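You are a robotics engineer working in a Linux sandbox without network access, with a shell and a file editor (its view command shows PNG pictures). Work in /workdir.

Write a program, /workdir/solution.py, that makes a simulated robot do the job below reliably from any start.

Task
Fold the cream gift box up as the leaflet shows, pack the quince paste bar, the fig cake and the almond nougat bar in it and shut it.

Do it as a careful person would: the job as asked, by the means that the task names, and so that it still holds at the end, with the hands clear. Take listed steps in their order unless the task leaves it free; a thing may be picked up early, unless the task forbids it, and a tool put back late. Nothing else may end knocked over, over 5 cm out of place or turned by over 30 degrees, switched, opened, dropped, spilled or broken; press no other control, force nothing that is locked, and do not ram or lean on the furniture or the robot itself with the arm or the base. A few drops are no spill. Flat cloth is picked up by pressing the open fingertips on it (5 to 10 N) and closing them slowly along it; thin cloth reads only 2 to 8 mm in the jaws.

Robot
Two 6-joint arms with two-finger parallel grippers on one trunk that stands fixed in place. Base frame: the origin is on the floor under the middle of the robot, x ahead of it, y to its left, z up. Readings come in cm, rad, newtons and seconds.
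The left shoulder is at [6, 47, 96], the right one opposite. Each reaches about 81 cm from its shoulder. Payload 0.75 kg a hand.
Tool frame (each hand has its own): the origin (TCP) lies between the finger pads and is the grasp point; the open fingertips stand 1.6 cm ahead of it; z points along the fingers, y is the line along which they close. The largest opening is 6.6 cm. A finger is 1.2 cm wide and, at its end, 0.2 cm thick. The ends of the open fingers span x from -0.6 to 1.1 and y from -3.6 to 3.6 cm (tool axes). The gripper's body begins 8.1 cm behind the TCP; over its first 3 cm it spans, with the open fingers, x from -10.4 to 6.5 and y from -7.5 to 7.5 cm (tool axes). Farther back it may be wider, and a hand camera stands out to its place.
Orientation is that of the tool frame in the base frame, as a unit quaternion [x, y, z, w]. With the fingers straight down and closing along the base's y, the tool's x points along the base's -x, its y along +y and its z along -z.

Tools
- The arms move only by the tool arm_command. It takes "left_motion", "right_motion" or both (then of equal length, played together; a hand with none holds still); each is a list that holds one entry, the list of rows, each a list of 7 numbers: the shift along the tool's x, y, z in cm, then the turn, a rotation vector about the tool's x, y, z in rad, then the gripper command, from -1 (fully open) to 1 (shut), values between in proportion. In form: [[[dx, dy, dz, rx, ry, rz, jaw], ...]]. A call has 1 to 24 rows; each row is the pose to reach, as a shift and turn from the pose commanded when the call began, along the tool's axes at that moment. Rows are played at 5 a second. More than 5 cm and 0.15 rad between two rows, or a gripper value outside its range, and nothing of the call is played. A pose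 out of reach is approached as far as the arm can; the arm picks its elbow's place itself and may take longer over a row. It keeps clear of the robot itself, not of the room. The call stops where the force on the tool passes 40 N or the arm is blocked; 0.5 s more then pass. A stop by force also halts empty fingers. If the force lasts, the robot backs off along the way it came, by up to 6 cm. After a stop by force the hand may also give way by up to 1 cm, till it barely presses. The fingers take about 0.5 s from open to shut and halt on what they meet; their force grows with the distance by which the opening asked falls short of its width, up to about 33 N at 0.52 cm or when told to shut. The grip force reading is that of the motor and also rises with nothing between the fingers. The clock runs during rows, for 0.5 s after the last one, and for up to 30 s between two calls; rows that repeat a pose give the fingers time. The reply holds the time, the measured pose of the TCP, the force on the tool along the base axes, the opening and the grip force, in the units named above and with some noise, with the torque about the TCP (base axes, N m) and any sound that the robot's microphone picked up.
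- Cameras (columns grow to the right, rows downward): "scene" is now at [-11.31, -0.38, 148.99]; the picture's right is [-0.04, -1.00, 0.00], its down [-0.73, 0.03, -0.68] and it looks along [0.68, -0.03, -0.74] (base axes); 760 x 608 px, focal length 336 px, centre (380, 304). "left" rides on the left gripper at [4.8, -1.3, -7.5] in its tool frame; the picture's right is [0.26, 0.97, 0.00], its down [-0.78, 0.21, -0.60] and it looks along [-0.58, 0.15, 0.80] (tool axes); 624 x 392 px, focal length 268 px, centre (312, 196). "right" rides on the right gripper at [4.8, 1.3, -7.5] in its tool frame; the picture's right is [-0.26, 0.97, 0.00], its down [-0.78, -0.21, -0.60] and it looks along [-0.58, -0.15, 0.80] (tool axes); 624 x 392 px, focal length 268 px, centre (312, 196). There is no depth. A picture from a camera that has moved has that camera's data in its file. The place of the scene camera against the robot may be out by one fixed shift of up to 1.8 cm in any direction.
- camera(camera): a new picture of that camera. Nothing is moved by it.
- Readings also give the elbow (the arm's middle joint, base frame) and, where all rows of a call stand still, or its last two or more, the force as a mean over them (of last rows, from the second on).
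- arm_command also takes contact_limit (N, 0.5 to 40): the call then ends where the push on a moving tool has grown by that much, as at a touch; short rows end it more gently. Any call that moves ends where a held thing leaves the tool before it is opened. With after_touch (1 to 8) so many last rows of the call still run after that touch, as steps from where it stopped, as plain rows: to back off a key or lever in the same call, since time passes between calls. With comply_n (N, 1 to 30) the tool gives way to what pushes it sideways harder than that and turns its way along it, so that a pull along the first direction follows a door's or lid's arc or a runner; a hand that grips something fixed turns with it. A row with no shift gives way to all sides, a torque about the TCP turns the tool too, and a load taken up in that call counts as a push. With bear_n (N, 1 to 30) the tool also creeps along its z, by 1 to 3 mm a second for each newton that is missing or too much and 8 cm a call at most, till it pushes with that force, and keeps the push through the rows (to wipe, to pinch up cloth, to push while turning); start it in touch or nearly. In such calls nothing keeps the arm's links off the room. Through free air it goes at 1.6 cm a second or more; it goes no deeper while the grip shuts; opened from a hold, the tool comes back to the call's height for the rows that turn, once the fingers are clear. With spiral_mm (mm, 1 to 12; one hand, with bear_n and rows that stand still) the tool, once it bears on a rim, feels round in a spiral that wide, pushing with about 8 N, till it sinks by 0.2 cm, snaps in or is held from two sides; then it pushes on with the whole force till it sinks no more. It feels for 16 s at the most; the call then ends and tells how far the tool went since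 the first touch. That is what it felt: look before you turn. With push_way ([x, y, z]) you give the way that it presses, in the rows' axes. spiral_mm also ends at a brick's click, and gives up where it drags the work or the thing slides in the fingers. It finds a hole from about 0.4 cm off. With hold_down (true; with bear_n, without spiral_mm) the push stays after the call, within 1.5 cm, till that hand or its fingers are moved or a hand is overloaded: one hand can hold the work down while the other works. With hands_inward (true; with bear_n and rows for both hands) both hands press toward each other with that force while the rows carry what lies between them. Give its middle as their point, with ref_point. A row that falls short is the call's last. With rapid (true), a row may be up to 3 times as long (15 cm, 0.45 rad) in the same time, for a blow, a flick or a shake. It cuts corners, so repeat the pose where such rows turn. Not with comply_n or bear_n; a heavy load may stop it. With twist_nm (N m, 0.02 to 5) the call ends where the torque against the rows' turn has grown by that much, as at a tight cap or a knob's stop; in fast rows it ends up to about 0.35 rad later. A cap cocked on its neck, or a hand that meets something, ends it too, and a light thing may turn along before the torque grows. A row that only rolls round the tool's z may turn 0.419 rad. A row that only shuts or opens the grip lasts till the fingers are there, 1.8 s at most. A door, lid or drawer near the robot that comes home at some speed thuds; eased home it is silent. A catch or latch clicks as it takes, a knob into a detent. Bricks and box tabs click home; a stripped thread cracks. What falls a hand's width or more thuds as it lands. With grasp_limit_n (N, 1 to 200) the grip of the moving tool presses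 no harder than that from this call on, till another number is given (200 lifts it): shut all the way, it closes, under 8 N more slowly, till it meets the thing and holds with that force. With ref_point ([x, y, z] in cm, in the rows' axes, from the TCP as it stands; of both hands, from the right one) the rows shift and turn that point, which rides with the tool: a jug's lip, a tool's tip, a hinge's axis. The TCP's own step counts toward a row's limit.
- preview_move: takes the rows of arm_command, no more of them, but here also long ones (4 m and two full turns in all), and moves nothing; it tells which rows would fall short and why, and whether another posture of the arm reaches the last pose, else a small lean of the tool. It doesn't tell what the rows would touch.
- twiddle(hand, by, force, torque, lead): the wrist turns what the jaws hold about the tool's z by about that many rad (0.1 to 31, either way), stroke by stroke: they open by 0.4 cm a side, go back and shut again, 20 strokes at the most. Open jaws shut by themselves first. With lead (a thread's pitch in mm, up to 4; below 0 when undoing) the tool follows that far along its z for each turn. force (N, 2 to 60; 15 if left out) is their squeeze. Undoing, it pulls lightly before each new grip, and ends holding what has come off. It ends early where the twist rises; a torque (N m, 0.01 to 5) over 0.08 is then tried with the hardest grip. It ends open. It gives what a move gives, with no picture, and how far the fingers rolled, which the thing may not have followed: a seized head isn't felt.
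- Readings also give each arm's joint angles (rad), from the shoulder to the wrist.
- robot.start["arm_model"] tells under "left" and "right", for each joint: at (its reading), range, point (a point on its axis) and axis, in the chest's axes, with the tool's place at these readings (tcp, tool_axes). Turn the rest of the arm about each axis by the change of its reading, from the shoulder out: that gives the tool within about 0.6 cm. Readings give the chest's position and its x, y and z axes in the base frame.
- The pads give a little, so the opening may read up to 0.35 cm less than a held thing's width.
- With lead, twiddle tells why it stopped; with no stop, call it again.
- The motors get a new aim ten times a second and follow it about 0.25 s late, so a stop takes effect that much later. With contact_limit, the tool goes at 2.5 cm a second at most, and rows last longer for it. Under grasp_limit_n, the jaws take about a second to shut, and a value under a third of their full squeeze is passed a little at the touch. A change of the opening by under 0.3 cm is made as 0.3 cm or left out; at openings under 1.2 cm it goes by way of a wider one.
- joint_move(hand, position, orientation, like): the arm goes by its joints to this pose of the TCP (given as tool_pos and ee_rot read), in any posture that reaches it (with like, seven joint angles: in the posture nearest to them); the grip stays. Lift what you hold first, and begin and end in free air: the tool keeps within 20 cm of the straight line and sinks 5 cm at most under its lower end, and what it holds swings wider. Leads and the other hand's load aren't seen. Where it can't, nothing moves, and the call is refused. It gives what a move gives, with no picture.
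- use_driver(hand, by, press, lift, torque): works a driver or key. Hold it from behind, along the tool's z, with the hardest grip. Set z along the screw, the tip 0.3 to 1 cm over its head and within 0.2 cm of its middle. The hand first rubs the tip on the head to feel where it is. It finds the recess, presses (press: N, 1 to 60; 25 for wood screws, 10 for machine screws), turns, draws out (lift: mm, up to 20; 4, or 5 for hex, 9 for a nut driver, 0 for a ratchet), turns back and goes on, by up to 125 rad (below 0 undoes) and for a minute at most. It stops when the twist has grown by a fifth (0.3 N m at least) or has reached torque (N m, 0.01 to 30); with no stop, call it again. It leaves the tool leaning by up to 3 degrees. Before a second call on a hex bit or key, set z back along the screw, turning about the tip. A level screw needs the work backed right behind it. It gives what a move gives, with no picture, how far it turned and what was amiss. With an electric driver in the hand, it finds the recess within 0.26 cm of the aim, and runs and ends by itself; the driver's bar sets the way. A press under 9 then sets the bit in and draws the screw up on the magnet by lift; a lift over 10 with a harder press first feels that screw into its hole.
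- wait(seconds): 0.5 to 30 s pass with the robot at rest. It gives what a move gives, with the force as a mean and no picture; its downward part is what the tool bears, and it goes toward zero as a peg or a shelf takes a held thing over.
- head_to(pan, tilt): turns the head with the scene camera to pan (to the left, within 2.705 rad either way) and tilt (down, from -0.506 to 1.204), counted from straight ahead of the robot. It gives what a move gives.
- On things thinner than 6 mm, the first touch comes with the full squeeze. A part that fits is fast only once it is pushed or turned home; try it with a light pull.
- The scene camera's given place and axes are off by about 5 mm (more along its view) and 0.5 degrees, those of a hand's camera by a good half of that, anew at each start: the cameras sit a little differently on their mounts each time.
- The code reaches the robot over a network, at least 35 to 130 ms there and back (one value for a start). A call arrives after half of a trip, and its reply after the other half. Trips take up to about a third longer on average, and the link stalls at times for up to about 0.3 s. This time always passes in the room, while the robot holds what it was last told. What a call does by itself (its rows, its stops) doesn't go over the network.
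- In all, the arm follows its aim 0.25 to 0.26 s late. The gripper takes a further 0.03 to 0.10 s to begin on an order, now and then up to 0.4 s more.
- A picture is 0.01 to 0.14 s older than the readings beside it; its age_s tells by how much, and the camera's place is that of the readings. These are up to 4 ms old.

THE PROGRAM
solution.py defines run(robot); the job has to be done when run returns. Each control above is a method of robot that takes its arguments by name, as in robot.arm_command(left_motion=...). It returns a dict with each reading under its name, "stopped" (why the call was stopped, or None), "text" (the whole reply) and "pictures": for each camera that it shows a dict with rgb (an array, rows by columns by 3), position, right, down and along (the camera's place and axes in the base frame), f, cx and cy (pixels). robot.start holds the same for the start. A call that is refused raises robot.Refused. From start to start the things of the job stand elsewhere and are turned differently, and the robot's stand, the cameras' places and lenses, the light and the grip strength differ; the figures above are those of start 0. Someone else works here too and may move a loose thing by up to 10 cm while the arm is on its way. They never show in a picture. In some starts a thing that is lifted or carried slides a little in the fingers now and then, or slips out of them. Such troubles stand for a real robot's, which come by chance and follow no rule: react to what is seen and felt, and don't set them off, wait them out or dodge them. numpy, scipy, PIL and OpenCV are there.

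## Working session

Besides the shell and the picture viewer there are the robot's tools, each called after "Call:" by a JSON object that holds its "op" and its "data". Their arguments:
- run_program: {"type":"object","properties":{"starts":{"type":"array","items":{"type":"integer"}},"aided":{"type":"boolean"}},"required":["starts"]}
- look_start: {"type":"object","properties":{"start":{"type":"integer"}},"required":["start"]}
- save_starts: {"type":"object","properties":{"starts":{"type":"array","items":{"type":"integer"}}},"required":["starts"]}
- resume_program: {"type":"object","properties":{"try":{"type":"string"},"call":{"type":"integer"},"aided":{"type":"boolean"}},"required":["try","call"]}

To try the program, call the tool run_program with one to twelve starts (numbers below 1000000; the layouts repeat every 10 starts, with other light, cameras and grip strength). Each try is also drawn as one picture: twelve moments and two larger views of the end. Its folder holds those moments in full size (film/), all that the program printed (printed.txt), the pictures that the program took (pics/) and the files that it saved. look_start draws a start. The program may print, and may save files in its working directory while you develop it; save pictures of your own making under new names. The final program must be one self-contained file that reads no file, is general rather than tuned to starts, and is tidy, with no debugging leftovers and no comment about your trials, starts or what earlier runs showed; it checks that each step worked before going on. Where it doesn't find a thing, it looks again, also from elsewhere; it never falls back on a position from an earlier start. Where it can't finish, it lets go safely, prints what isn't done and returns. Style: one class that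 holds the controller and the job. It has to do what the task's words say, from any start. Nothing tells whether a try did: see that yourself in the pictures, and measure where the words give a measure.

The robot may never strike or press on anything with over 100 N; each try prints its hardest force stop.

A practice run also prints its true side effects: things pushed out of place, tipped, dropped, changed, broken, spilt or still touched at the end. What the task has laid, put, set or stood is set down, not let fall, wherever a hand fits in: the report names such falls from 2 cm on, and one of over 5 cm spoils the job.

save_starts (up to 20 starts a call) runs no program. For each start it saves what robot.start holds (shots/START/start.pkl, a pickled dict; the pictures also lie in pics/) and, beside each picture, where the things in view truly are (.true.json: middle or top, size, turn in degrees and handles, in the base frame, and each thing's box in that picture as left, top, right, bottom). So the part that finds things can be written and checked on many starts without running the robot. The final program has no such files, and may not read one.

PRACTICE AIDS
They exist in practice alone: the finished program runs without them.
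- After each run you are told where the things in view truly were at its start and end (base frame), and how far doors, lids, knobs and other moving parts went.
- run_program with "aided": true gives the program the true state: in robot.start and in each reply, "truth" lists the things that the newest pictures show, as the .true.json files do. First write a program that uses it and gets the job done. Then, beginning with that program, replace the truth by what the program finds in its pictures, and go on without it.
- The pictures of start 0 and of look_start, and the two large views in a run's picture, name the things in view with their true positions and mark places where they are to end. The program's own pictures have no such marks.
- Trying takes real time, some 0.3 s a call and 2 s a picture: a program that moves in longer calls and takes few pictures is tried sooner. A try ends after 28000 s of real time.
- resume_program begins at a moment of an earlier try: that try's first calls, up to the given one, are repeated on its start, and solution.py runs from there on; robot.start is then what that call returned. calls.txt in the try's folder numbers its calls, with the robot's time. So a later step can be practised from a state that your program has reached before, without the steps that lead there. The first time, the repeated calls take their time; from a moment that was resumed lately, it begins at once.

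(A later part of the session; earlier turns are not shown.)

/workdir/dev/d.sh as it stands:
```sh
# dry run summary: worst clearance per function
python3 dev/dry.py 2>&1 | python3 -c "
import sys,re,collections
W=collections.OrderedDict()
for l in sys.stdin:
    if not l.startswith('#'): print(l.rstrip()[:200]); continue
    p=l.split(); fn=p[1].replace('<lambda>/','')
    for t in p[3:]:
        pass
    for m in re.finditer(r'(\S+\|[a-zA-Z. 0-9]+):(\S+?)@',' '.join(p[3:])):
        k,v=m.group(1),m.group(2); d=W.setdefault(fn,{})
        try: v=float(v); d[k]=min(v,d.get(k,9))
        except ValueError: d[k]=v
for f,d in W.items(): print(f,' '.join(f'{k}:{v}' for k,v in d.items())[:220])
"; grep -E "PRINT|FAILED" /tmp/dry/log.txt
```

```bash
cd /workdir && for k in 20 23; do echo == $k; awk '/MARK folding_back_wall/{f=1} f' runs/083_start$k/log.txt | awk '/latching_left_side_failed\+/{exit} {print}' | cut -c1-230; done
```

```text
== 20
#227 380s MARK folding_back_wall
#232 388s    pinched 0.20 front:73 box [35.2, -0.5, 74.6] -87.0 tilt 4 F [-3 -2  0] [-5  5 -5]
#239 394s    INSPECT at [37.2 -0.1] err [ 0.14 -0.08] 1.1 front:100/? Rfe:12/4 back:85/?
#251 417s    pushed back:86 Lbe:160 box [37.2, 0.0, 74.1] -91.0 F [-4 -4  3] [ 3 -4 20]
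   #254 TEXT ['stopped in row 17 (left hand): the force on the tool passed its limit at 40 N (the readings are from after the stop); the commanded pose is now the measured one']
#254 424s PRINT folding the left ears: the left hand was stopped
#261 433s    INSPECT at [39.7 -1.1] err [ 0.12 -0.04] 0.3 front:74/? Rfe:12/-2 back:86/? Lbe:82/? Lfe:5/8
#261 433s MARK folding_left_ears_failed
#266 442s    pinched 0.20 front:74 box [39.2, -0.9, 74.6] -98.0 tilt 4 F [-1 -1  0] [-5  3 -6]
#273 448s    INSPECT at [37.1  0.1] err [ 0.12 -0.03] 0.6 front:98/? Rfe:12/-2 back:86/?
#285 471s    pushed back:86 Lbe:156 box [37.1, 0.2, 74.1] -91.0 F [-3 -3  4] [ 1  0 19]
#290 482s    pushed front:54 Lfe:107 box [37.1, 0.2, 74.1] -91.0 F [-2  7  0] [ 2  0 20]
#298 491s    INSPECT at [37.2  0.1] err [ 0.07 -0.08] 0.5 front:56/? Rfe:12/-2 back:84/? Lbe:86/83 Lfe:52/55
#298 491s MARK folding_left_ears_failed+
#310 516s    pushed back:84 Lbe:156 box [37.1, 0.2, 74.1] -91.0 F [-3 -3  4] [ 2 -4 21]
#315 527s    pushed front:57 Lfe:151 box [37.1, 0.2, 74.1] -91.0 F [-3 -2  4] [ 4 -3 21]
#323 536s    INSPECT at [37.3  0.2] err [ 0.05 -0.06] 1.2 front:60/? Rfe:12/-2 back:84/? Lbe:88/86 Lfe:78/77
#323 536s MARK folding_left_ears
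#335 561s    pushed back:87 Rbe:157 box [37.3, 0.3, 74.1] -92.0 F [ 0 -1 21] [ 4 -5  4]
#340 572s    pushed front:66 Rfe:155 box [37.3, 0.3, 74.1] -92.0 F [ 0  0 21] [ 2 -2  4]
#348 580s    INSPECT at [37.4  0.2] err [ 0.1  -0.08] 1.1 front:72/? Rfe:80/79 back:88/? Rbe:82/?
#348 580s MARK folding_right_ears
#353 590s    pinched 0.20 front:74 box [37.0, 0.2, 74.5] -91.0 tilt 4 F [-2 -2 -1] [-8  4 -5]
#360 601s    under Louter:0 Ltop:1 Linner:0 front:69 box [36.9, -0.1, 76.2] -90.0 tilt 10 F [-3 -3  4] [-5  3 -4]
#362 603s    down Louter:5 Ltop:3 Linner:2 Lfe:77 Lbe:85 front:81 back:~82 box [36.7, -0.7, 74.2] -91.0 F [-1 -3  4] [ 3 -3 14]
#364 607s    up Louter:87 Ltop:2 Linner:1 Lfe:89 Lbe:88 front:81 back:~68 box [36.9, -0.8, 74.2] -92.0 F [-7 -3  4] [ 6 -4 14]
#374 621s    INSPECT at [37.2 -0.4] err [ 0.16 -0.15] 0.7 front:95/? back:76/? Lwing:18/36 Louter:40/40
#374 621s MARK raising_left_side
#379 629s    pinched 0.20 front:90 box [37.2, -0.3, 74.7] -90.0 tilt 5 F [ 2  0 -6] [-1  0 -4]
#386 639s    under Router:0 Rtop:1 Rinner:0 front:82 box [37.3, 0.2, 76.4] -91.0 tilt 14 F [ 3  2 -2] [ 2 -5  4]
#388 641s    down Router:3 Rtop:6 Rinner:5 Rfe:79 Rbe:79 front:92 back:~75 box [37.4, 0.3, 74.1] -91.0 F [-4 -4  9] [ 3 -3  4]
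#390 645s    up Router:85 Rtop:12 Rinner:7 Rfe:89 Rbe:88 front:92 back:~76 box [37.3, 0.3, 74.1] -90.0 F [-4 -4  7] [ 4 -6  3]
#400 659s    INSPECT at [37.6  0.2] err [-0.01  0.12] 1.1 front:77/? back:80/? Lwing:18/36 Router:41/38
#400 659s MARK raising_right_side
#405 667s    pinched 0.20 front:74 box [37.3, 0.0, 74.6] -90.0 tilt 4 F [ 3  3 -3] [-7  4 -6]
#408 670s    held front:90 back:81 box [36.8, -0.5, 74.1] -90.0 F [ 1  4 -1] [-1 -1  8]
#410 670s    tracked at [36.8 -0.5] err [ 0.01 -0.03] 0.7 Lwing:18/36 Louter:36/?
#415 680s    upright [-11.99  -0.99   5.32] Louter:90 Ltop:-1 Linner:-5 front:90 back:~69 box [37.0, -0.7, 74.2] -91.0 F [-9 -4  4] [ 4 -1 10]
#422 686s    level [-9.81 -1.98  4.23] 0.88 Louter:87 Ltop:63 Linner:29 front:91 back:~72 box [37.1, -0.5, 74.1] -91.0 F [ 0 -4  9] [ 0 -1  8]
#424 688s    top [-9.51 -1.96  2.88] Louter:90 Ltop:46 Linner:80 front:91 back:~73 box [37.1, -0.5, 74.1] -91.0 F [-1 -3 28] [ 0 -1  8]
#426 691s    turned [-10.55  -1.83   4.59] Louter:88 Ltop:47 Linner:84 front:91 back:~73 box [37.1, -0.5, 74.1] -91.0 F [-2 -2  5] [ 1 -2  9]
   #427 TEXT ['stopped in row 12 (left hand): the held thing left the tool; the commanded pose is now the measured one']
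#429 695s    astride Louter:89 Ltop:41 Linner:104 front:91 back:77 box [36.8, -0.6, 74.1] -91.0 F [-1 -1  0] [-10   7   0]
#432 698s    squeezed 2.38 Louter:89 Ltop:44 Linner:114 front:91 back:78 box [36.8, -0.8, 74.1] -91.0 F [7 0 1] [-8  6 -1]
#432 698s PRINT latching the left side: the left side has not rolled over its ears
#439 709s    INSPECT at [35.4 -0.2] err [ 0.16 -0.12] -0.1 front:99/? back:79/? Lwing:18/55 Lfe:89/77 Louter:55/57 Ltop:15/33 Linner:88/67
#439 709s MARK latching_left_side_failed
#444 719s    pinched 0.23 front:92 box [35.5, -0.1, 74.6] -87.0 tilt 4 F [0 0 0] [ 0 -1 -4]
#447 722s    held front:88 back:79 box [37.0, -0.4, 74.3] -90.0 tilt 1 F [0 0 0] [-3  2  3]
#449 722s    tracked at [37.3 -0.3] err [0.3  0.13] 0.4 Lwing:18/54 Louter:55/? Router:41/31 Ltop:15/33 Linner:88/67
#454 733s    upright [-9.81 -1.09  4.73] Louter:77 Ltop:33 Linner:64 front:89 back:~75 box [36.9, -0.5, 74.2] -90.0 F [-4 -3  4] [0 0 2]
#456 734s    level [-9.99 -1.27  3.96] 1.28 Louter:73 Ltop:39 Linner:75 front:89 back:~75 box [36.9, -0.6, 74.2] -90.0 F [-1  0  5] [-1  0  1]
#458 737s    top [-9.38 -1.38  3.25] Louter:80 Ltop:23 Linner:94 front:89 back:~77 box [36.8, -0.6, 74.2] -90.0 F [ 0 -2 29] [0 0 1]
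   #459 TEXT ['stopped in row 7 (left hand): the held thing left the tool; the commanded pose is now the measured one']
#461 740s    turned [-10.27  -1.32   4.36] Louter:67 Ltop:35 Linner:82 front:90 back:~79 box [36.8, -0.5, 74.2] -90.0 F [0 0 2] [ 4 -1  0]
#463 744s    astride Louter:89 Ltop:10 Linner:107 front:90 back:88 box [36.8, -0.5, 74.1] -90.0 F [-3 -7 34] [ 4 -2  1]
#466 748s    squeezed 3.80 Louter:90 Ltop:-2 Linner:122 front:90 back:88 box [36.8, -0.5, 74.1] -90.0 F [ 2 -2 22] [ 2 -1  1]
#466 748s PRINT latching the left side: the left side has not rolled over its ears
   #467 TEXT ["left hand out of reach, approached as far as the arm can: row 1 (row 1: the arm can't take that pose from this posture; short by 0.0 cm and 0.07 rad)"]
#473 757s    INSPECT at [37.   1.2] err [ 0.03 -0.24] 0.1 front:97/? Rfe:80/61 back:84/? Lwing:18/56 Lfe:89/77 Louter:55/58 Router:41/30 Ltop:15/24 Linner:96/86
== 23
#201 333s MARK folding_back_wall
#213 357s    pushed back:100 Lbe:45 box [36.4, -0.6, 74.5] -90.0 tilt 2 F [-16  -4   6] [ 3 -2 22]
#218 368s    pushed front:~60 Lfe:-1 box [34.2, -0.2, 74.1] -82.0 F [-7 -2  6] [ 1 -1 20]
#226 378s    INSPECT at [34.9 -0.4] err [ 0.6  -0.28] -0.7 front:59/? back:85/? Lbe:15/11 Lfe:-3/-1
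#226 378s MARK folding_left_ears_failed
#231 389s    pinched 0.19 front:75 box [33.7, -0.4, 74.5] -83.0 tilt 3 F [-2 -2  0] [-4  5 -6]
#238 395s    INSPECT at [37.3 -0. ] err [ 0.56 -0.32] -0.8 front:73/? back:86/?
#250 419s    pushed back:88 Lbe:154 box [36.7, 0.3, 74.2] -89.0 F [-4 -5  4] [ 5 -4 23]
#255 430s    pushed front:68 Lfe:132 box [36.7, 0.3, 74.1] -89.0 F [-6  2 10] [ 4 -4 23]
#263 440s    INSPECT at [37.4  0.1] err [ 0.6  -0.25] 0.1 front:70/? back:86/? Lbe:82/78 Lfe:73/69
#263 440s MARK folding_left_ears
#275 466s    pushed back:87 Rbe:157 box [36.8, 0.4, 74.2] -90.0 F [ 3  2 15] [ 3 -4  2]
#280 477s    pushed front:67 Rfe:155 box [36.8, 0.4, 74.2] -90.0 F [ 2  2 15] [1 2 2]
#288 487s    INSPECT at [37.4  0.1] err [ 0.62 -0.33] -0.8 front:68/? Rfe:77/79 back:87/? Rbe:79/?
#288 487s MARK folding_right_ears
#293 497s    pinched 0.19 front:75 box [36.6, 0.2, 74.5] -89.0 tilt 3 F [-3 -2  0] [-7  3 -6]
#300 508s    under Louter:0 Ltop:1 Linner:1 front:70 box [36.8, 0.0, 76.0] -89.0 tilt 10 F [-2 -4  4] [-5  3 -4]
#302 510s    down Louter:5 Ltop:3 Linner:2 Lfe:69 Lbe:78 front:81 back:~83 box [36.6, -0.2, 74.1] -90.0 F [-1 -3  4] [ 3 -1 13]
#304 514s    up Louter:89 Ltop:1 Linner:-1 Lfe:89 Lbe:89 front:81 back:~66 box [36.7, -0.3, 74.1] -91.0 F [-7 -4  3] [ 5 -2 12]
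#314 529s    INSPECT at [37.2 -0.1] err [ 0.56 -0.35] -0.6 front:74/? back:75/? Lwing:18/37 Louter:42/41
#314 529s MARK raising_left_side
#319 537s    pinched 0.19 front:74 box [36.4, 0.3, 74.6] -89.0 tilt 4 F [ 7  3 -5] [ 0  1 -2]
#326 548s    under Router:1 Rtop:1 Rinner:0 front:68 box [36.3, 0.7, 76.0] -90.0 tilt 12 F [ 4  2 -3] [ 1 -3  3]
#328 550s    down Router:6 Rtop:3 Rinner:2 Rfe:79 Rbe:80 front:81 back:~73 box [36.2, 0.8, 74.2] -89.0 F [ 0  0 14] [ 1 -4  3]
#330 554s    up Router:89 Rtop:7 Rinner:6 Rfe:89 Rbe:89 front:81 back:~75 box [36.3, 0.8, 74.2] -89.0 F [-3 -1 16] [ 5 -4  3]
#340 569s    INSPECT at [37.1  0.2] err [ 0.55 -0.15] -0.1 front:75/? back:76/? Lwing:18/37 Louter:42/33 Router:42/42
#340 569s MARK raising_right_side
#345 577s    pinched 0.19 front:73 box [36.2, 0.2, 74.6] -90.0 tilt 4 F [ 1  1 -3] [-5  4 -6]
#348 580s    held front:88 back:80 box [36.6, -0.2, 74.1] -88.0 F [ 1  2 -3] [ 0 -2 11]
#350 580s    tracked at [37.1 -0.5] err [ 0.53 -0.29] -0.9 Lwing:18/37 Louter:24/?
#355 590s    upright [-11.62  -1.54   5.55] Louter:57 Ltop:0 Linner:1 front:90 back:~75 box [36.7, -0.4, 74.1] -89.0 F [-4 -5  3] [ 0  0 11]
#362 596s    level [-10.66  -1.59   3.74] 1.29 Louter:53 Ltop:0 Linner:1 front:90 back:~76 box [36.6, -0.3, 74.1] -89.0 F [0 0 2] [-1  1 11]
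#364 599s    top [-11.    -0.75   2.52] Louter:55 Ltop:-15 Linner:-19 front:92 back:~75 box [36.7, -0.6, 74.1] -90.0 F [-7  0 23] [-1  3 11]
#366 602s    turned [-11.41  -1.7    4.15] Louter:69 Ltop:2 Linner:-2 front:92 back:~76 box [36.7, -0.6, 74.1] -90.0 F [-8 -3  4] [-1  0 12]
   #367 TEXT ['stopped in row 12 (left hand): the force on the tool passed its limit at 40 N (the readings are from after the stop); the commanded pose is now the measured one']
#369 606s    astride Louter:88 Ltop:-8 Linner:-13 front:91 back:~72 box [36.9, -0.9, 74.1] -91.0 F [5 2 3] [-4  5 -1]
#372 611s    squeezed 0.27 Louter:91 Ltop:2 Linner:-2 front:92 back:~73 box [36.8, -1.0, 74.1] -90.0 F [ 6  6 12] [-2  2 -1]
#372 611s PRINT latching the left side: the left side has not rolled over its ears
#379 622s    INSPECT at [35.5 -0.8] err [ 0.53 -0.38] 0.1 front:73/? back:76/? Lwing:18/35 Lbe:89/78 Lfe:89/72 Louter:35/49 Ltop:15/0 Linner:7/-4
#379 622s MARK latching_left_side_failed
#384 633s    pinched 0.19 front:74 box [34.9, -0.5, 74.5] -79.0 tilt 4 F [ 0 -1  0] [-5  4 -6]
#391 639s    INSPECT at [37.2  0.1] err [ 0.5  -0.39] -0.8 front:74/? back:77/? Lwing:18/35 Lbe:89/78 Lfe:89/72 Louter:35/46 Ltop:15/0 Linner:7/-4
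#396 647s    pinched 0.19 front:74 box [36.5, 0.4, 74.5] -89.0 tilt 3 F [ 0  0 -3] [-6  2 -5]
#399 650s    held front:90 back:80 box [36.7, 0.2, 74.1] -89.0 F [ 1  0 -1] [ 0  0 15]
#401 650s    tracked at [37.2 -0. ] err [ 0.54 -0.24] -0.9 Rfe:77/86 Lwing:18/35 Louter:33/? Ltop:15/0 Linner:7/-4
#406 660s    upright [-12.16  -1.3    5.49] Louter:90 Ltop:-2 Linner:-9 front:90 back:~69 box [36.7, 0.2, 74.2] -89.0 F [-7 -6  5] [ 3 -3 12]
#413 666s    level [-9.49 -2.18  4.56] 0.99 Louter:87 Ltop:66 Linner:16 front:91 back:~72 box [36.9, 0.1, 74.1] -90.0 F [ 2 -1  8] [-3  1 12]
#415 669s    top [-9.33 -2.11  2.87] Louter:88 Ltop:46 Linner:85 front:90 back:~72 box [36.9, 0.1, 74.1] -90.0 F [ 1 -2 25] [-4  2 11]
#417 672s    turned [-10.38  -2.     4.55] Louter:88 Ltop:45 Linner:89 front:90 back:~73 box [36.9, 0.1, 74.1] -90.0 F [-3 -3  7] [-3  1 11]
#419 676s    astride Louter:89 Ltop:41 Linner:106 front:90 back:~73 box [36.8, 0.1, 74.1] -90.0 F [1 0 8] [-3  1 11]
#422 679s    squeezed 1.99 Louter:90 Ltop:48 Linner:116 front:90 back:~76 box [36.8, 0.2, 74.1] -90.0 F [5 0 1] [-3  2 12]
#422 679s PRINT latching the left side: the left side has not rolled over its ears
#429 691s    INSPECT at [36.2 -0.3] err [ 0.53 -0.53] -0.6 front:73/? back:82/? Lwing:18/56 Lbe:89/82 Lfe:89/76 Louter:54/58 Ltop:15/33 Linner:87/71
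```

```bash
cd /workdir && for k in 25 28; do echo == $k; awk '/MARK folding_back_wall/{f=1} f' runs/083_start$k/log.txt | awk '/latching_left_side_failed\+/{exit} {print}' | cut -c1-230; done
```

```text
== 25
#238 438s MARK folding_back_wall
#250 462s    pushed back:87 Lbe:157 box [36.7, -0.8, 74.2] -89.0 F [-4 -4  4] [ 4 -5 23]
#255 473s    pushed front:64 Lfe:152 box [36.8, -0.8, 74.1] -89.0 F [-3 -1  4] [ 3 -3 22]
#263 482s    INSPECT at [36.9 -0.5] err [-0.03  0.34] -0.4 front:64/? back:88/? Lbe:84/80 Lfe:85/78
#263 482s MARK folding_left_ears
#275 508s    pushed back:88 Rbe:158 box [36.9, -0.8, 74.1] -89.0 F [-6 -5 25] [ 3 -4  3]
#280 520s    pushed front:67 Rfe:132 box [36.9, -0.8, 74.1] -89.0 F [-5 -4 23] [4 2 7]
#288 529s    INSPECT at [36.9 -0.6] err [-0.14  0.32] -0.0 front:69/? Rfe:69/70 back:86/? Rbe:79/81
#288 529s MARK folding_right_ears
#293 540s    pinched 0.19 front:73 box [36.9, -1.0, 74.6] -89.0 tilt 4 F [-2 -2  0] [-6  4 -5]
#300 550s    under Louter:0 Ltop:1 Linner:0 front:68 box [37.4, -0.5, 76.1] -90.0 tilt 10 F [-2 -2  4] [-4  2 -3]
#302 553s    down Louter:5 Ltop:3 Linner:2 Lfe:78 Lbe:80 front:81 back:~85 box [37.4, -0.8, 74.1] -91.0 F [-2 -2  4] [ 3 -2 12]
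#304 557s    up Louter:87 Ltop:2 Linner:0 Lfe:89 Lbe:88 front:81 back:~67 box [37.7, -1.0, 74.1] -92.0 F [-7 -4  2] [ 3 -1 12]
#314 571s    INSPECT at [37.5 -0.2] err [-0.08  0.21] 0.5 front:73/? back:75/? Lwing:18/35 Louter:41/40
#314 571s MARK raising_left_side
#319 579s    pinched 0.19 front:74 box [37.2, -0.2, 74.5] -91.0 tilt 4 F [ 4  4 -5] [ 0  1 -2]
#326 590s    under Router:1 Rtop:1 Rinner:0 front:67 box [36.9, 0.0, 76.0] -90.0 tilt 12 F [ 5  2 -4] [ 1 -4  4]
#328 593s    down Router:5 Rtop:3 Rinner:2 Rfe:70 Rbe:81 front:82 back:~74 box [36.9, 0.3, 74.2] -89.0 F [0 0 9] [ 1 -2  3]
#330 597s    up Router:86 Rtop:7 Rinner:6 Rfe:89 Rbe:88 front:81 back:~73 box [36.9, 0.3, 74.1] -89.0 F [-3 -1 10] [ 5 -4  2]
#340 611s    INSPECT at [37.1  0.3] err [-0.18  0.28] 0.1 front:74/? back:79/? Lwing:18/35 Lfe:85/78 Router:40/39
#340 611s MARK raising_right_side
#345 620s    pinched 0.19 front:74 box [37.2, -0.2, 74.5] -90.0 tilt 4 F [ 1  1 -3] [-6  4 -5]
#348 623s    held front:90 back:80 box [37.4, -0.7, 74.1] -90.0 F [ 1  2 -2] [0 0 8]
#350 623s    tracked at [37.1 -0.4] err [-0.3   0.27] 0.1 Rfe:69/85 Lwing:18/35 Louter:39/? Router:40/33
#355 634s    upright [-11.95  -0.87   5.56] Louter:90 Ltop:-2 Linner:-5 front:90 back:~69 box [37.5, -0.8, 74.1] -90.0 F [-8 -4  4] [ 3 -2 12]
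#362 640s    level [-9.51 -2.3   4.47] 1.10 Louter:88 Ltop:65 Linner:18 front:91 back:~72 box [37.6, -0.8, 74.1] -91.0 F [-1 -6 10] [-4  3  7]
#364 643s    top [-9.32 -2.18  2.92] Louter:88 Ltop:48 Linner:83 front:91 back:~72 box [37.6, -0.8, 74.1] -91.0 F [-3 -5 28] [-4  2  8]
#366 646s    turned [-10.45  -1.89   4.52] Louter:88 Ltop:47 Linner:86 front:91 back:~73 box [37.6, -0.8, 74.1] -91.0 F [-3 -3  7] [-5  3  6]
#368 649s    astride Louter:89 Ltop:43 Linner:103 front:91 back:~74 box [37.6, -0.8, 74.1] -91.0 F [3 0 8] [-3  3  6]
#371 652s    squeezed 1.77 Louter:90 Ltop:50 Linner:117 front:91 back:~75 box [37.6, -0.9, 74.1] -91.0 F [3 0 2] [-2  1  7]
#371 652s PRINT latching the left side: the left side has not rolled over its ears
#378 665s    INSPECT at [35.5 -0.9] err [-0.19 -0.  ] -0.1 front:75/? back:79/? Lwing:18/57 Lfe:89/78 Louter:54/58 Ltop:15/33 Linner:87/71
#378 665s MARK latching_left_side_failed
#383 676s    pinched 0.19 front:74 box [35.5, -0.9, 74.6] -90.0 tilt 4 F [ 0 -1  0] [-4  3 -6]
#386 679s    held front:89 back:80 box [37.3, -0.1, 74.1] -89.0 F [-1 -2  0] [ 0 -1  8]
#388 679s    tracked at [37.2 -0. ] err [-0.11  0.09] -0.1 Rfe:69/76 Lwing:18/56 Louter:53/? Router:40/15 Ltop:15/33 Linner:87/70
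#393 691s    upright [-9.92 -0.98  4.72] Louter:83 Ltop:32 Linner:66 front:90 back:80 box [37.3, -0.1, 74.1] -89.0 F [-6 -5  3] [ 0  0 10]
#395 692s    level [-9.92 -1.08  4.11] 1.15 Louter:79 Ltop:36 Linner:75 front:90 back:80 box [37.3, -0.1, 74.1] -89.0 F [-1  2  2] [-1  0 11]
#397 694s    top [-9.7  -1.41  3.27] Louter:80 Ltop:17 Linner:104 front:90 back:~78 box [37.3, -0.1, 74.1] -89.0 F [-5 -4 30] [-3  0 10]
#399 698s    turned [-10.67  -1.73   4.5 ] Louter:83 Ltop:35 Linner:98 front:90 back:85 box [37.3, -0.1, 74.1] -89.0 F [-3 -2  6] [-1  0 11]
#401 701s    astride Louter:89 Ltop:50 Linner:110 front:90 back:~82 box [37.3, -0.1, 74.1] -89.0 F [-2 -1  2] [ 0  0 11]
#404 704s    squeezed 0.90 Louter:90 Ltop:58 Linner:122 front:90 back:~81 box [37.3, -0.2, 74.2] -89.0 F [9 5 0] [ 0 -1 12]
#407 708s    gripped 0.87 [-10.26  -1.56   2.17] Louter:90 Ltop:60 Linner:120 front:90 back:~81 box [37.2, -0.2, 74.2] -89.0 F [10  4 -8] [ 0  0 12]
#409 710s    slid 0.90 [-10.27  -1.66   1.55] Louter:90 Ltop:60 Linner:119 front:90 back:~81 box [37.2, -0.1, 74.1] -88.0 F [3 1 8] [-1  0 11]
#412 713s    gripped 0.87 [-10.35  -1.76   2.05] Louter:90 Ltop:60 Linner:119 front:90 back:~82 box [37.2, 0.0, 74.3] -88.0 tilt 1 F [  7   4 -11] [ 0  0 12]
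#414 716s    slid 0.87 [-10.31  -1.9    1.46] Louter:90 Ltop:61 Linner:119 front:90 back:~81 box [37.1, -0.1, 74.1] -88.0 F [ 5  1 14] [ 0  0 10]
#417 719s    gripped 0.84 [-10.35  -1.78   1.99] Louter:90 Ltop:60 Linner:119 front:90 back:~82 box [37.2, 0.0, 74.4] -88.0 tilt 1 F [ 7  2 -9] [ 0  0 12]
#419 722s    slid 0.87 [-10.41  -1.97   1.32] Louter:90 Ltop:61 Linner:119 front:90 back:~82 box [37.1, 0.0, 74.1] -88.0 F [ 6  0 21] [-1  0  8]
#422 726s    gripped 0.84 [-10.47  -1.88   1.86] Louter:90 Ltop:61 Linner:119 front:90 back:~82 box [37.1, 0.1, 74.4] -88.0 tilt 1 F [ 3  1 -9] [ 0  0 12]
#424 728s    slid 0.87 [-10.52  -2.1    1.34] Louter:90 Ltop:61 Linner:119 front:90 back:~82 box [37.0, 0.1, 74.1] -88.0 F [ 1  0 21] [-3  1  8]
#427 732s    released Louter:57 Ltop:34 Linner:74 front:90 back:~79 box [37.0, 0.1, 74.1] -88.0 F [ 1  0 -4] [-1  0 10]
#435 743s    INSPECT at [37.2 -0.2] err [-0.17 -0.07] -0.4 front:74/? back:81/? Lwing:18/56 Lbe:89/81 Lfe:89/78 Louter:51/56 Router:40/27 Ltop:15/34 Linner:89/74
== 28
#198 319s MARK folding_back_wall
#203 326s    pinched 0.21 front:75 box [35.5, -1.2, 74.5] -87.0 tilt 2 F [-3 -2  0] [-3  3 -4]
#210 332s    INSPECT at [37.7 -0.1] err [0.36 0.27] -0.0 front:71/? back:86/?
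#222 355s    pushed back:86 Lbe:156 box [37.2, -0.4, 74.2] -90.0 F [-5 -6  3] [ 5 -6 24]
#227 365s    pushed front:68 Lfe:126 box [37.3, -0.4, 74.1] -90.0 F [-7  2  9] [ 3 -5 23]
#235 374s    INSPECT at [37.7 -0.1] err [0.39 0.22] 0.3 front:68/? back:83/? Lbe:80/79 Lfe:69/66
#235 374s MARK folding_left_ears
#247 400s    pushed back:85 Rbe:159 box [37.3, -0.4, 74.1] -90.0 F [-4 -5 24] [ 4 -7  4]
#252 410s    pushed front:66 Rfe:150 box [37.3, -0.4, 74.2] -90.0 F [-3 -4 24] [1 0 3]
#260 419s    INSPECT at [37.8 -0.2] err [0.34 0.21] 0.6 front:66/? Rfe:80/76 back:85/? Rbe:79/?
#260 419s MARK folding_right_ears
#265 430s    pinched 0.21 front:74 box [37.4, -0.4, 74.5] -89.0 tilt 3 F [-2 -2  0] [-6  3 -6]
#272 440s    under Louter:0 Ltop:1 Linner:0 front:70 box [37.0, -0.3, 76.1] -90.0 tilt 10 F [-2 -4  4] [-5  3 -4]
#274 442s    down Louter:6 Ltop:3 Linner:2 Lfe:66 Lbe:79 front:81 back:~79 box [36.9, -0.8, 74.1] -91.0 F [-2 -3  3] [ 4 -3 14]
#276 446s    up Louter:89 Ltop:5 Linner:4 Lfe:89 Lbe:89 front:80 back:~74 box [37.1, -0.9, 74.1] -91.0 F [-5 -4  3] [ 3  0 15]
#286 460s    INSPECT at [37.6 -0.2] err [0.39 0.19] -0.1 front:70/? back:77/? Louter:41/40
#286 460s MARK raising_left_side
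#291 467s    pinched 0.21 front:74 box [36.7, -0.4, 74.5] -90.0 tilt 4 F [ 7  5 -6] [-1  1 -4]
#298 478s    under Router:1 Rtop:1 Rinner:0 front:68 box [36.2, -0.2, 76.1] -91.0 tilt 12 F [ 3  2 -3] [ 1 -4  4]
#300 480s    down Router:7 Rtop:3 Rinner:3 Rfe:76 Rbe:80 front:81 back:~76 box [36.5, 0.0, 74.2] -90.0 F [0 0 9] [ 1 -4  3]
#302 484s    up Router:89 Rtop:7 Rinner:6 Rfe:89 Rbe:89 front:81 back:~75 box [36.4, 0.0, 74.2] -90.0 F [-5 -2 10] [ 5 -4  2]
#312 498s    INSPECT at [37.  -0.1] err [0.25 0.27] 0.2 front:72/? back:77/? Louter:41/31 Router:42/41
#312 498s MARK raising_right_side
#317 505s    pinched 0.21 front:74 box [36.7, -0.4, 74.5] -90.0 tilt 4 F [ 1  2 -4] [-6  5 -6]
#320 508s    held front:88 back:80 box [36.9, -0.4, 74.1] -89.0 F [ 2  1 -3] [ 0 -1 11]
#322 508s    tracked at [37.1 -0.2] err [0.17 0.21] -0.2 Louter:17/?
#327 518s    upright [-11.69  -1.51   5.56] Louter:57 Ltop:1 Linner:1 front:90 back:~77 box [37.1, -0.7, 74.1] -91.0 F [-4 -4  3] [ 3 -1 11]
#334 523s    level [-10.69  -1.48   3.68] 1.35 Louter:54 Ltop:-1 Linner:0 front:90 back:~76 box [37.0, -0.5, 74.1] -91.0 F [0 0 2] [-3  2 10]
#336 526s    top [-10.55  -1.21   2.45] Louter:64 Ltop:-16 Linner:-29 front:92 back:~77 box [37.1, -0.7, 74.1] -91.0 F [-6 -1 24] [ 0  0 10]
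#338 529s    turned [-11.43  -1.96   3.82] Louter:71 Ltop:2 Linner:-5 front:91 back:~77 box [37.0, -0.7, 74.1] -91.0 F [-8 -3  1] [ 1 -1 12]
#340 532s    astride Louter:85 Ltop:3 Linner:-4 front:91 back:~77 box [37.0, -0.7, 74.1] -91.0 F [ 0 -1 14] [ 0  0 11]
#343 534s    squeezed 0.60 Louter:90 Ltop:5 Linner:-3 front:91 back:~78 box [37.1, -0.8, 74.1] -91.0 F [4 1 6] [-1  1 11]
#343 534s PRINT latching the left side: the left side has not rolled over its ears
#350 548s    INSPECT at [30.9 11.9] err [ 4.33 -2.89] -10.7 front:51/54 back:73/78 Louter:72/82 Ltop:15/4 Linner:12/-4
#350 548s MARK latching_left_side_failed
   #355 TEXT ["right hand out of reach, approached as far as the arm can: row 1 (row 1: the arm would meet the robot's body; short by 1.7 cm and 0.017 rad)"]
#355 560s PRINT latching the left side: the right hand was stopped
#362 570s    INSPECT at [29.7 -3.7] err [ 2.85 -6.55] -0.3 front:47/54 back:117/76 lid:19/4 Lbe:89/79 Lfe:89/66 Louter:56/47 Router:42/69 Linner:-1/?
```

```bash
cd /workdir && for k in 21 22 24 26 27 29; do echo == $k; awk '/MARK raising_right_side/{f=1} f' runs/083_start$k/log.txt | awk '/latching_right_side/{exit} {print}' | grep -E 'tracked|upright|level| top |turned|astride|squeezed|slid' | sed 's/box \[[^]]*\]//; s/back:[~0-9?]*//; s/front:[~0-9?]*//' | cut -c1-150; done
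```

```text
== 21
#357 607s    tracked at [37.2  0.1] err [0.13 0.12] 0.4 Louter:41/?
#362 617s    upright [-11.59  -1.44   5.51] Louter:90 Ltop:7 Linner:4    -90.0 F [-7 -4  4] [ 6 -3 19]
#369 623s    level [-10.17  -1.39   4.1 ] 0.77 Louter:86 Ltop:78 Linner:10    -90.0 F [0 0 6] [ 2 -2 15]
#371 625s    top [-9.75 -1.52  2.51] Louter:88 Ltop:96 Linner:37    -90.0 F [ 2  0 21] [-1  1 18]
#373 628s    turned [-10.62  -1.91   4.23] Louter:88 Ltop:98 Linner:34    -90.0 F [-3 -2  4] [ 0  0 18]
#375 632s    astride Louter:89 Ltop:98 Linner:59    -90.0 F [3 0 4] [ 0  0 19]
#378 634s    squeezed 0.90 Louter:90 Ltop:69 Linner:111    -90.0 F [ 5  2 -5] [ 1 -1 19]
#383 640s    slid 0.91 [-10.3   -1.74   1.63] Louter:90 Ltop:81 Linner:100    -89.0 F [4 2 9] [-1  0 17]
#410 676s    tracked at [37.4 -0.3] err [ 0.29 -0.14] 0.2 Router:40/?
#415 686s    upright [11.52 -1.46  5.58] Router:90 Rtop:4 Rinner:3    -91.0 F [-4 -1 18] [ 4 -4  4]
#422 692s    level [10.09 -1.4   4.37] 0.49 Router:88 Rtop:66 Rinner:10    -91.0 F [-3 -1 17] [0 0 7]
#424 694s    top [ 9.76 -1.44  2.82] Router:87 Rtop:90 Rinner:35    -91.0 F [ 0  0 16] [ 0  0 25]
#426 697s    turned [10.64 -1.73  4.53] Router:87 Rtop:91 Rinner:36    -91.0 F [-2  0 17] [ 3 -1  7]
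#428 700s    astride Router:89 Rtop:98 Rinner:59    -91.0 F [-2 -1 17] [ 0 -1  3]
#432 705s    squeezed 0.90 Router:90 Rtop:69 Rinner:111    -91.0 F [6 4 9] [-10   3   0]
#437 711s    slid 0.93 [10.03 -2.02  1.64] Router:90 Rtop:81 Rinner:100    -92.0 F [5 4 9] [-3  0  8]
== 22
#333 553s    tracked at [36.7 -0.2] err [ 0.18 -0.55] -0.3 Rfe:76/86 Louter:42/?
#338 563s    upright [-11.59  -1.49   5.47] Louter:90 Ltop:8 Linner:5    -89.0 F [-5 -4  4] [ 1  0 11]
#345 570s    level [-10.2   -1.39   4.16] 0.72 Louter:85 Ltop:78 Linner:10    -90.0 F [0 0 6] [-4  1 10]
#347 572s    top [-9.76 -1.46  2.61] Louter:88 Ltop:98 Linner:36    -90.0 F [ 0  0 20] [-3  1  9]
#349 576s    turned [-10.73  -1.87   4.34] Louter:88 Ltop:98 Linner:32    -89.0 F [-2 -2  4] [-2  1  9]
#351 579s    astride Louter:89 Ltop:98 Linner:56    -89.0 F [3 0 4] [-3  1 10]
#354 582s    squeezed 0.91 Louter:90 Ltop:69 Linner:111    -90.0 F [6 1 0] [ 0  0 10]
#359 588s    slid 0.90 [-10.23  -1.73   1.81] Louter:90 Ltop:81 Linner:100    -89.0 F [ 3  1 12] [-1  1 10]
#386 624s    tracked at [37.4 -0.4] err [ 0.31 -0.86] 0.3 Router:39/?
#391 634s    upright [11.38 -1.52  5.58] Router:90 Rtop:2 Rinner:1    -91.0 F [-8 -4 18] [ 4 -4  3]
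#398 640s    level [10.15 -1.32  4.24] 0.64 Router:85 Rtop:73 Rinner:9    -90.0 F [-1 -1 15] [ 0 -1  7]
#400 643s    top [ 9.92 -1.27  2.96] Router:86 Rtop:90 Rinner:34    -90.0 F [-1 -2 15] [ 2 -1 26]
#402 646s    turned [10.67 -1.64  4.49] Router:88 Rtop:98 Rinner:31    -91.0 F [-1  0 16] [ 3 -1  5]
#404 649s    astride Router:89 Rtop:98 Rinner:61    -91.0 F [-1 -1 16] [ 1 -1  4]
#407 652s    squeezed 0.88 Router:90 Rtop:71 Rinner:109    -91.0 F [ 1  0 16] [-2  0 -2]
#412 658s    slid 0.92 [10.06 -1.8   1.9 ] Router:90 Rtop:81 Rinner:100    -91.0 F [ 1  0 14] [-1  1 12]
== 24
#356 587s    tracked at [37.2 -0.2] err [ 0.27 -0.2 ] -1.0 Rfe:74/86 Louter:39/?
#361 597s    upright [-11.59  -1.33   5.43] Louter:90 Ltop:7 Linner:4    -89.0 F [-5 -4  4] [ 5 -2 12]
#368 602s    level [-10.18  -1.42   4.26] 0.62 Louter:86 Ltop:76 Linner:10    -89.0 F [0 0 6] [-1  0 11]
#370 604s    top [-9.75 -1.54  2.58] Louter:88 Ltop:96 Linner:37    -89.0 F [ 1  0 23] [-2  1 13]
#372 607s    turned [-10.65  -1.84   4.22] Louter:88 Ltop:97 Linner:34    -88.0 F [-2 -2  3] [ 0  0 13]
#374 610s    astride Louter:89 Ltop:98 Linner:59    -88.0 F [3 0 3] [-2  1 12]
#377 612s    squeezed 0.90 Louter:90 Ltop:68 Linner:112    -89.0 F [10  5 -6] [ 0 -1 13]
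#382 619s    slid 0.92 [-10.26  -1.64   1.58] Louter:90 Ltop:80 Linner:100    -88.0 F [3 1 9] [ 0  0 12]
#409 652s    tracked at [37.3 -0.3] err [ 0.43 -0.54] -1.3 lid:10/2 Router:37/?
#414 661s    upright [11.59 -1.47  5.43] Router:90 Rtop:2 Rinner:1    -89.0 F [-9 -4 19] [ 4 -4  3]
#421 666s    level [10.36 -1.32  4.15] 0.79 Router:84 Rtop:77 Rinner:9    -89.0 F [-3 -1 19] [ 0 -1  6]
#423 669s    top [ 9.83 -1.31  2.96] Router:85 Rtop:83 Rinner:43    -89.0 F [-2 -1 18] [ 1 -2 25]
#425 672s    turned [10.64 -1.61  4.47] Router:86 Rtop:82 Rinner:49    -89.0 F [-1 -2 18] [ 2 -1  7]
#427 675s    astride Router:89 Rtop:98 Rinner:61    -89.0 F [-2 -2 19] [-3  0  4]
#430 678s    squeezed 0.90 Router:90 Rtop:72 Rinner:108    -89.0 F [ 0  0 18] [-8  2 -1]
#435 684s    slid 0.92 [10.19 -1.72  1.55] Router:90 Rtop:81 Rinner:99    -90.0 F [ 0  0 17] [-7  2 10]
== 26
#379 616s    tracked at [36.8 -0.3] err [ 0.21 -0.22] -0.1 Rfe:78/86 Louter:40/?
#384 626s    upright [-11.63  -1.44   5.72] Louter:90 Ltop:7 Linner:5    -89.0 F [-6 -4  4] [0 0 9]
#391 631s    level [-10.19  -1.58   4.21] 0.69 Louter:86 Ltop:76 Linner:10    -90.0 F [0 0 5] [ 2 -2 10]
#393 634s    top [-9.8  -1.64  2.67] Louter:88 Ltop:92 Linner:42    -90.0 F [ 0  0 20] [ 2 -2 10]
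#395 637s    turned [-10.74  -2.02   4.32] Louter:88 Ltop:94 Linner:38    -89.0 F [-3 -3  5] [ 1 -2 12]
#397 640s    astride Louter:89 Ltop:98 Linner:58    -89.0 F [4 0 3] [ 1 -1 12]
#400 643s    squeezed 0.90 Louter:90 Ltop:70 Linner:110    -90.0 F [ 8  4 -3] [ 0 -1 10]
#405 649s    slid 0.93 [-10.32  -1.68   1.79] Louter:90 Ltop:80 Linner:100    -89.0 F [0 0 9] [ 1 -1 11]
#432 683s    tracked at [37.3 -0.2] err [ 0.3  -0.25] 0.3 Router:38/?
#437 694s    upright [11.53 -1.6   5.59] Router:90 Rtop:5 Rinner:3    -91.0 F [-2 -1 18] [ 5 -4  3]
#444 699s    level [10.2  -1.38  4.27] 0.61 Router:86 Rtop:73 Rinner:10    -90.0 F [-1 -2 16] [ 1 -1  7]
#446 702s    top [ 9.93 -1.39  2.86] Router:87 Rtop:93 Rinner:32    -90.0 F [ 0 -3 16] [ 2 -1 27]
#448 705s    turned [10.7  -1.83  4.45] Router:88 Rtop:93 Rinner:38    -90.0 F [-1  0 15] [ 4 -3  7]
#450 709s    astride Router:89 Rtop:98 Rinner:61    -90.0 F [-1 -1 16] [-1  0  4]
#453 712s    squeezed 0.93 Router:90 Rtop:72 Rinner:108    -90.0 F [ 1  0 16] [-7  1 -1]
#458 718s    slid 0.93 [10.15 -1.81  1.71] Router:90 Rtop:80 Rinner:100    -91.0 F [ 0  0 15] [-5  1 10]
== 27
#313 510s    tracked at [36.6 -0.1] err [-0.62 -0.34] -0.5 Louter:40/?
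#318 520s    upright [-11.55  -1.27   5.47] Louter:90 Ltop:7 Linner:4    -89.0 F [-5 -3  4] [ 4 -2 14]
#325 526s    level [-10.3   -1.3    4.09] 0.82 Louter:84 Ltop:81 Linner:10    -89.0 F [0 0 5] [ 0  1 16]
#327 528s    top [-9.78 -1.45  2.52] Louter:88 Ltop:98 Linner:36    -89.0 F [ 0  0 23] [ 0  0 14]
#329 531s    turned [-10.69  -1.8    4.21] Louter:88 Ltop:98 Linner:34    -88.0 F [-3 -2  5] [-1  1 15]
#331 535s    astride Louter:89 Ltop:98 Linner:58    -88.0 F [4 1 5] [ 0  0 14]
#334 538s    squeezed 0.90 Louter:90 Ltop:70 Linner:110    -89.0 F [ 6  2 -2] [ 0  0 15]
#339 543s    slid 0.94 [-10.31  -1.63   1.6 ] Louter:90 Ltop:80 Linner:100    -88.0 F [ 1  0 10] [-1  1 14]
#366 578s    tracked at [37.6 -0.5] err [-0.37 -0.7 ] -0.4 Router:37/?
#371 588s    upright [11.38 -1.42  5.44] Router:90 Rtop:3 Rinner:2    -90.0 F [-3  0 18] [ 5 -4  4]
#378 594s    level [10.01 -1.52  4.2 ] 0.67 Router:84 Rtop:78 Rinner:10    -89.0 F [-1 -1 16] [0 0 6]
#380 596s    top [ 9.75 -1.46  2.89] Router:86 Rtop:88 Rinner:38    -89.0 F [ 0  0 15] [ 2 -3 26]
#382 600s    turned [10.64 -1.72  4.28] Router:88 Rtop:98 Rinner:34    -89.0 F [ 0  0 16] [ 3 -1  6]
#384 603s    astride Router:89 Rtop:98 Rinner:59    -89.0 F [ 0  0 17] [-2  0  5]
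#387 606s    squeezed 0.90 Router:90 Rtop:70 Rinner:110    -89.0 F [ 0  0 16] [-7  3 -1]
#392 611s    slid 0.94 [10.08 -1.69  1.73] Router:90 Rtop:80 Rinner:100    -90.0 F [ 0  1 16] [-4  1 11]
== 29
#328 523s    tracked at [36.8 -0.3] err [-0.29  0.3 ] 0.3 Louter:40/?
#333 533s    upright [-11.59  -1.16   5.57] Louter:90 Ltop:7 Linner:4    -90.0 F [-5 -3  3] [ 6 -4 11]
#340 539s    level [-10.02  -1.6    4.27] 0.62 Louter:88 Ltop:73 Linner:10    -90.0 F [2 0 6] [ 0  0 13]
#342 541s    top [-9.59 -1.67  2.58] Louter:88 Ltop:94 Linner:39    -90.0 F [ 1  0 20] [ 2  0 14]
#344 544s    turned [-10.58  -1.87   4.35] Louter:88 Ltop:96 Linner:36    -89.0 F [-3 -4  5] [ 1 -1 12]
#346 547s    astride Louter:89 Ltop:98 Linner:60    -89.0 F [ 0 -1  2] [ 1 -1 12]
#350 551s    squeezed 0.89 Louter:90 Ltop:69 Linner:111    -89.0 F [ 5  2 -2] [ 1 -1  1]
#355 557s    slid 0.93 [-10.31  -1.71   1.47] Louter:90 Ltop:80 Linner:100    -89.0 F [0 0 9] [-1 -1  0]
#382 590s    tracked at [37.6 -0.2] err [-0.14  0.18] 0.7 Router:35/?
#387 600s    upright [11.55 -1.92  5.6 ] Router:90 Rtop:5 Rinner:3    -91.0 F [-4 -3 16] [ 4 -4  4]
#394 606s    level [10.2  -1.4   4.45] 0.45 Router:90 Rtop:58 Rinner:10    -90.0 F [ 1  1 18] [0 0 8]
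#396 608s    top [ 9.84 -1.7   2.59] Router:88 Rtop:100 Rinner:25    -90.0 F [ 0  0 16] [ 0 -1 23]
#398 611s    turned [10.7  -2.03  4.43] Router:88 Rtop:99 Rinner:26    -90.0 F [ 0  0 16] [ 3 -2  4]
#400 614s    astride Router:89 Rtop:98 Rinner:59    -90.0 F [ 0  1 16] [ 0 -2  2]
#403 617s    squeezed 0.93 Router:90 Rtop:71 Rinner:109    -90.0 F [ 0  0 15] [-7  2 -1]
#408 622s    slid 0.93 [10.19 -1.99  1.6 ] Router:90 Rtop:81 Rinner:100    -90.0 F [ 1  0 16] [-3  1  9]
```

```bash
cd /workdir && cat dev/dry.py | cut -c1-220; FAR=62.5 PARKED=2 ONLY='JOINT|d405|rail|cam|platform|body' sh dev/d.sh
```

```text
# dry run: perfect kinematic robot, no vision
import sys,json,os,pickle
os.makedirs('/tmp/dry',exist_ok=True); src=open('/workdir/solution.py').read(); os.chdir('/tmp/dry'); exec(src)
class Fake:
    class Refused(Exception): pass
    def __init__(s,st):
        s.q={h:st['aim'][h]+JOINT_SAG for h in HANDS}; s.cmd={h:forward(h,st['aim'][h]) for h in HANDS}; s.w=dict(st['jaw']); s.t=0; s.start=s.read()
        s.pics=pickle.load(open('/workdir/shots/7/start.pkl','rb'))['pictures']
    def read(s):
        r=dict(t=s.t,stopped=None,text='heard: click')
        for h in HANDS: r[h+'_joint angles']=list(np.insert(s.q[h],2,0)); r[h+'_gripper_width']=s.w[h]; r[h+'_contact_force']=[0,0,0]; r[h+'_grip_force']=0
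        return r
    def arm_command(s,left_motion=None,right_motion=None,**kw):
        for h,m in (('left',left_motion),('right',right_motion)):
            if not m: continue
            rows=np.array([[0]*7]+m[0],float); n=len(m[0])
            d=np.linalg.norm(np.diff(rows[:,:3],axis=0),axis=1).max(); a=max((Rotation.from_rotvec(x[3:6]).inv()*Rotation.from_rotvec(y[3:6])).magnitude() for x,y in zip(rows,rows[1:]))
            if d>5 or a>0.15: print('ROW TOO LONG',h,round(d,1),round(a,3),[f.name+str(f.lineno) for f in traceback.extract_stack()[-6:-2]])
            t,A=s.cmd[h]; B=A@from_rotvec(rows[-1,3:6]); s.cmd[h]=(t-A@TIP+A@rows[-1,:3]+B@TIP,B); s.w[h]=(1-rows[-1,6])*3.3; s.q[h]=BOX[0].goal[h]-BOX[0].offset[h]
        s.t+=n*0.2+0.6; return s.read()
    def preview_move(s,**k): return {'text':'ok'}
    def wait(s,seconds): return s.read()
    def camera(s,camera): return {'pictures':s.pics}
n,st=pickle.loads(base64.b64decode(STATE)); b=Dev(Counter(Fake(st),n)); b.__dict__.update(st); b.__dict__.setdefault('table',np.float32([[[22,-48]],[[22,48]],[[88,48]],[[88,-48]]])); BOX=[b]; b.dry=True
if os.environ.get('FAR'): b.far=float(os.environ['FAR']); b.origin,b.yaw=b.work_place(); b.origin=b.origin+eval(os.environ.get('OFF','[0,0]'))+[0] if 0 else b.origin+np.r_[eval(os.environ.get('OFF','[0,0]')),0]
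b.confirm=lambda *a,**k:999; b.check_pinch=lambda *a:0; w0=b.width; b.width=lambda h:max(w0(h),0.9); b.robot.r.read0=0; b.inspect=lambda *a:b.arrive({h:b.pose(h,ASIDE,lean(0,85),OPEN) for h in HANDS}) or 90; b.track=lamb
PK={'quince paste bar':np.array([36.7,33.9,75.]),'fig cake':np.array([46.9,31.6,27.]),'almond nougat bar':np.array([30,-37.5,9.])}
if os.environ.get('PARKED'): PK={'quince paste bar':np.array([36.,46,0.]),'fig cake':np.array([48,46,0.]),'almond nougat bar':np.array([30,-46,0.])}
if os.environ.get('PARKED')=='2': PK={'quince paste bar':np.array([30.,46,50.]),'fig cake':np.array([54,46,50.]),'almond nougat bar':np.array([42,-46,-50.])}
b.see_packet=lambda name,*a:PK[name]; carry0=b.carry; width0=b.width
b.in_place=lambda:True; IN={}; b.look_into_box=lambda:(b.park(),dict(IN))[1]
def carry(hand,name,place,way,*a):
    if a: IN[name]=(rz(-b.yaw)@(a[0][-1][0]-b.origin))[0]
    b.width=lambda h:4.1; r=carry0(hand,name,place,way,*a); b.width=width0; PK[name]=np.r_[way[-1][0][:2],np.degrees(np.arctan2(way[-1][1][1,0],way[-1][1][0,0]))]; return r
b.carry=carry
exec(open('/workdir/dev/hand.py').read()); FR=[]; play0=b.play; SHOW=eval(sys.argv[1]) if len(sys.argv)>1 else []
def play(paths,**k):
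    n=max(map(len,paths.values())); worst={}; st=[f for f in traceback.extract_stack() if f.name not in('play','move','move_both','fly','work','<module>','script')]
    for i in sorted(set(list(range(1,n,2))+[n-1])):
        hands={h:(*forward(h,paths[h][min(i,len(paths[h])-1)][0]),paths[h][min(i,len(paths[h])-1)][1]) if h in paths else (*forward(h,b.goal[h]),b.jaw[h]) for h in HANDS}
        for key,v in tight(clearances(hands,b.origin,b.yaw,b.folds,b.far)).items():
            if key[0][2]=='f' and key[1][:2]!='R.' and (key[0][0]=='L' and 'left' not in paths or key[0][0]=='R' and 'right' not in paths or key[1] in('table','floor') and v>-0.15 or len(paths)==2 and np.linalg.norm(path
            if v<worst.get(key,(9,))[0]: worst[key]=(v,i)
    for h,pa in paths.items():
        Q=np.array([r[0] for r in pa])
        if np.ptp(Q,axis=0).max()>1e-6 and (Q[:,4].min()<0.27 or abs(Q[:,[3,5]]).max()>2.85 or Q[:,1].max()>1.1): worst[('JOINT',h)]=(f'pitch{Q[:,4].min():.2f},tw{abs(Q[:,3]).max():.2f},roll{abs(Q[:,5]).max():.2f},sh{Q[:
    if os.environ.get('ONLY'): worst={k:v for k,v in worst.items() if __import__('re').search(os.environ['ONLY'],k[0]+'|'+k[1])}
    r=play0(paths,**k)
    if b.robot.n in SHOW: FR.append(draw(hands,b.origin,b.yaw,b.folds,str(b.robot.n)))
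    if worst: print('#%d'%b.robot.n,'/'.join(f.name for f in st[-2:]),n,' '.join(f'{a}|{c}:{v}@{i}' for (a,c),(v,i) in list(worst.items())[:6]))
    return r
if os.environ.get('CHECK','1')=='1': b.play=play
try: script(b)
finally:
    if FR: cv2.imwrite('/workdir/v/b.png',np.vstack(FR))
print('dry ok, calls',b.robot.n-n,'time',round(b.reading['t']))
Traceback (most recent call last):
  File "/workdir/dev/dry.py", line 24, in <module>
    n,st=pickle.loads(base64.b64decode(STATE)); b=Dev(Counter(Fake(st),n)); b.__dict__.update(st); b.__dict__.setdefault('table',np.float32([[[22,-48]],[[22,48]],[[88,48]],[[88,-48]]])); BOX=[b]; b.dr
         ~~~~~~~~~~~~^^^^^^^^^^^^^^^^^^^^^^^^^
EOFError: Ran out of input
```

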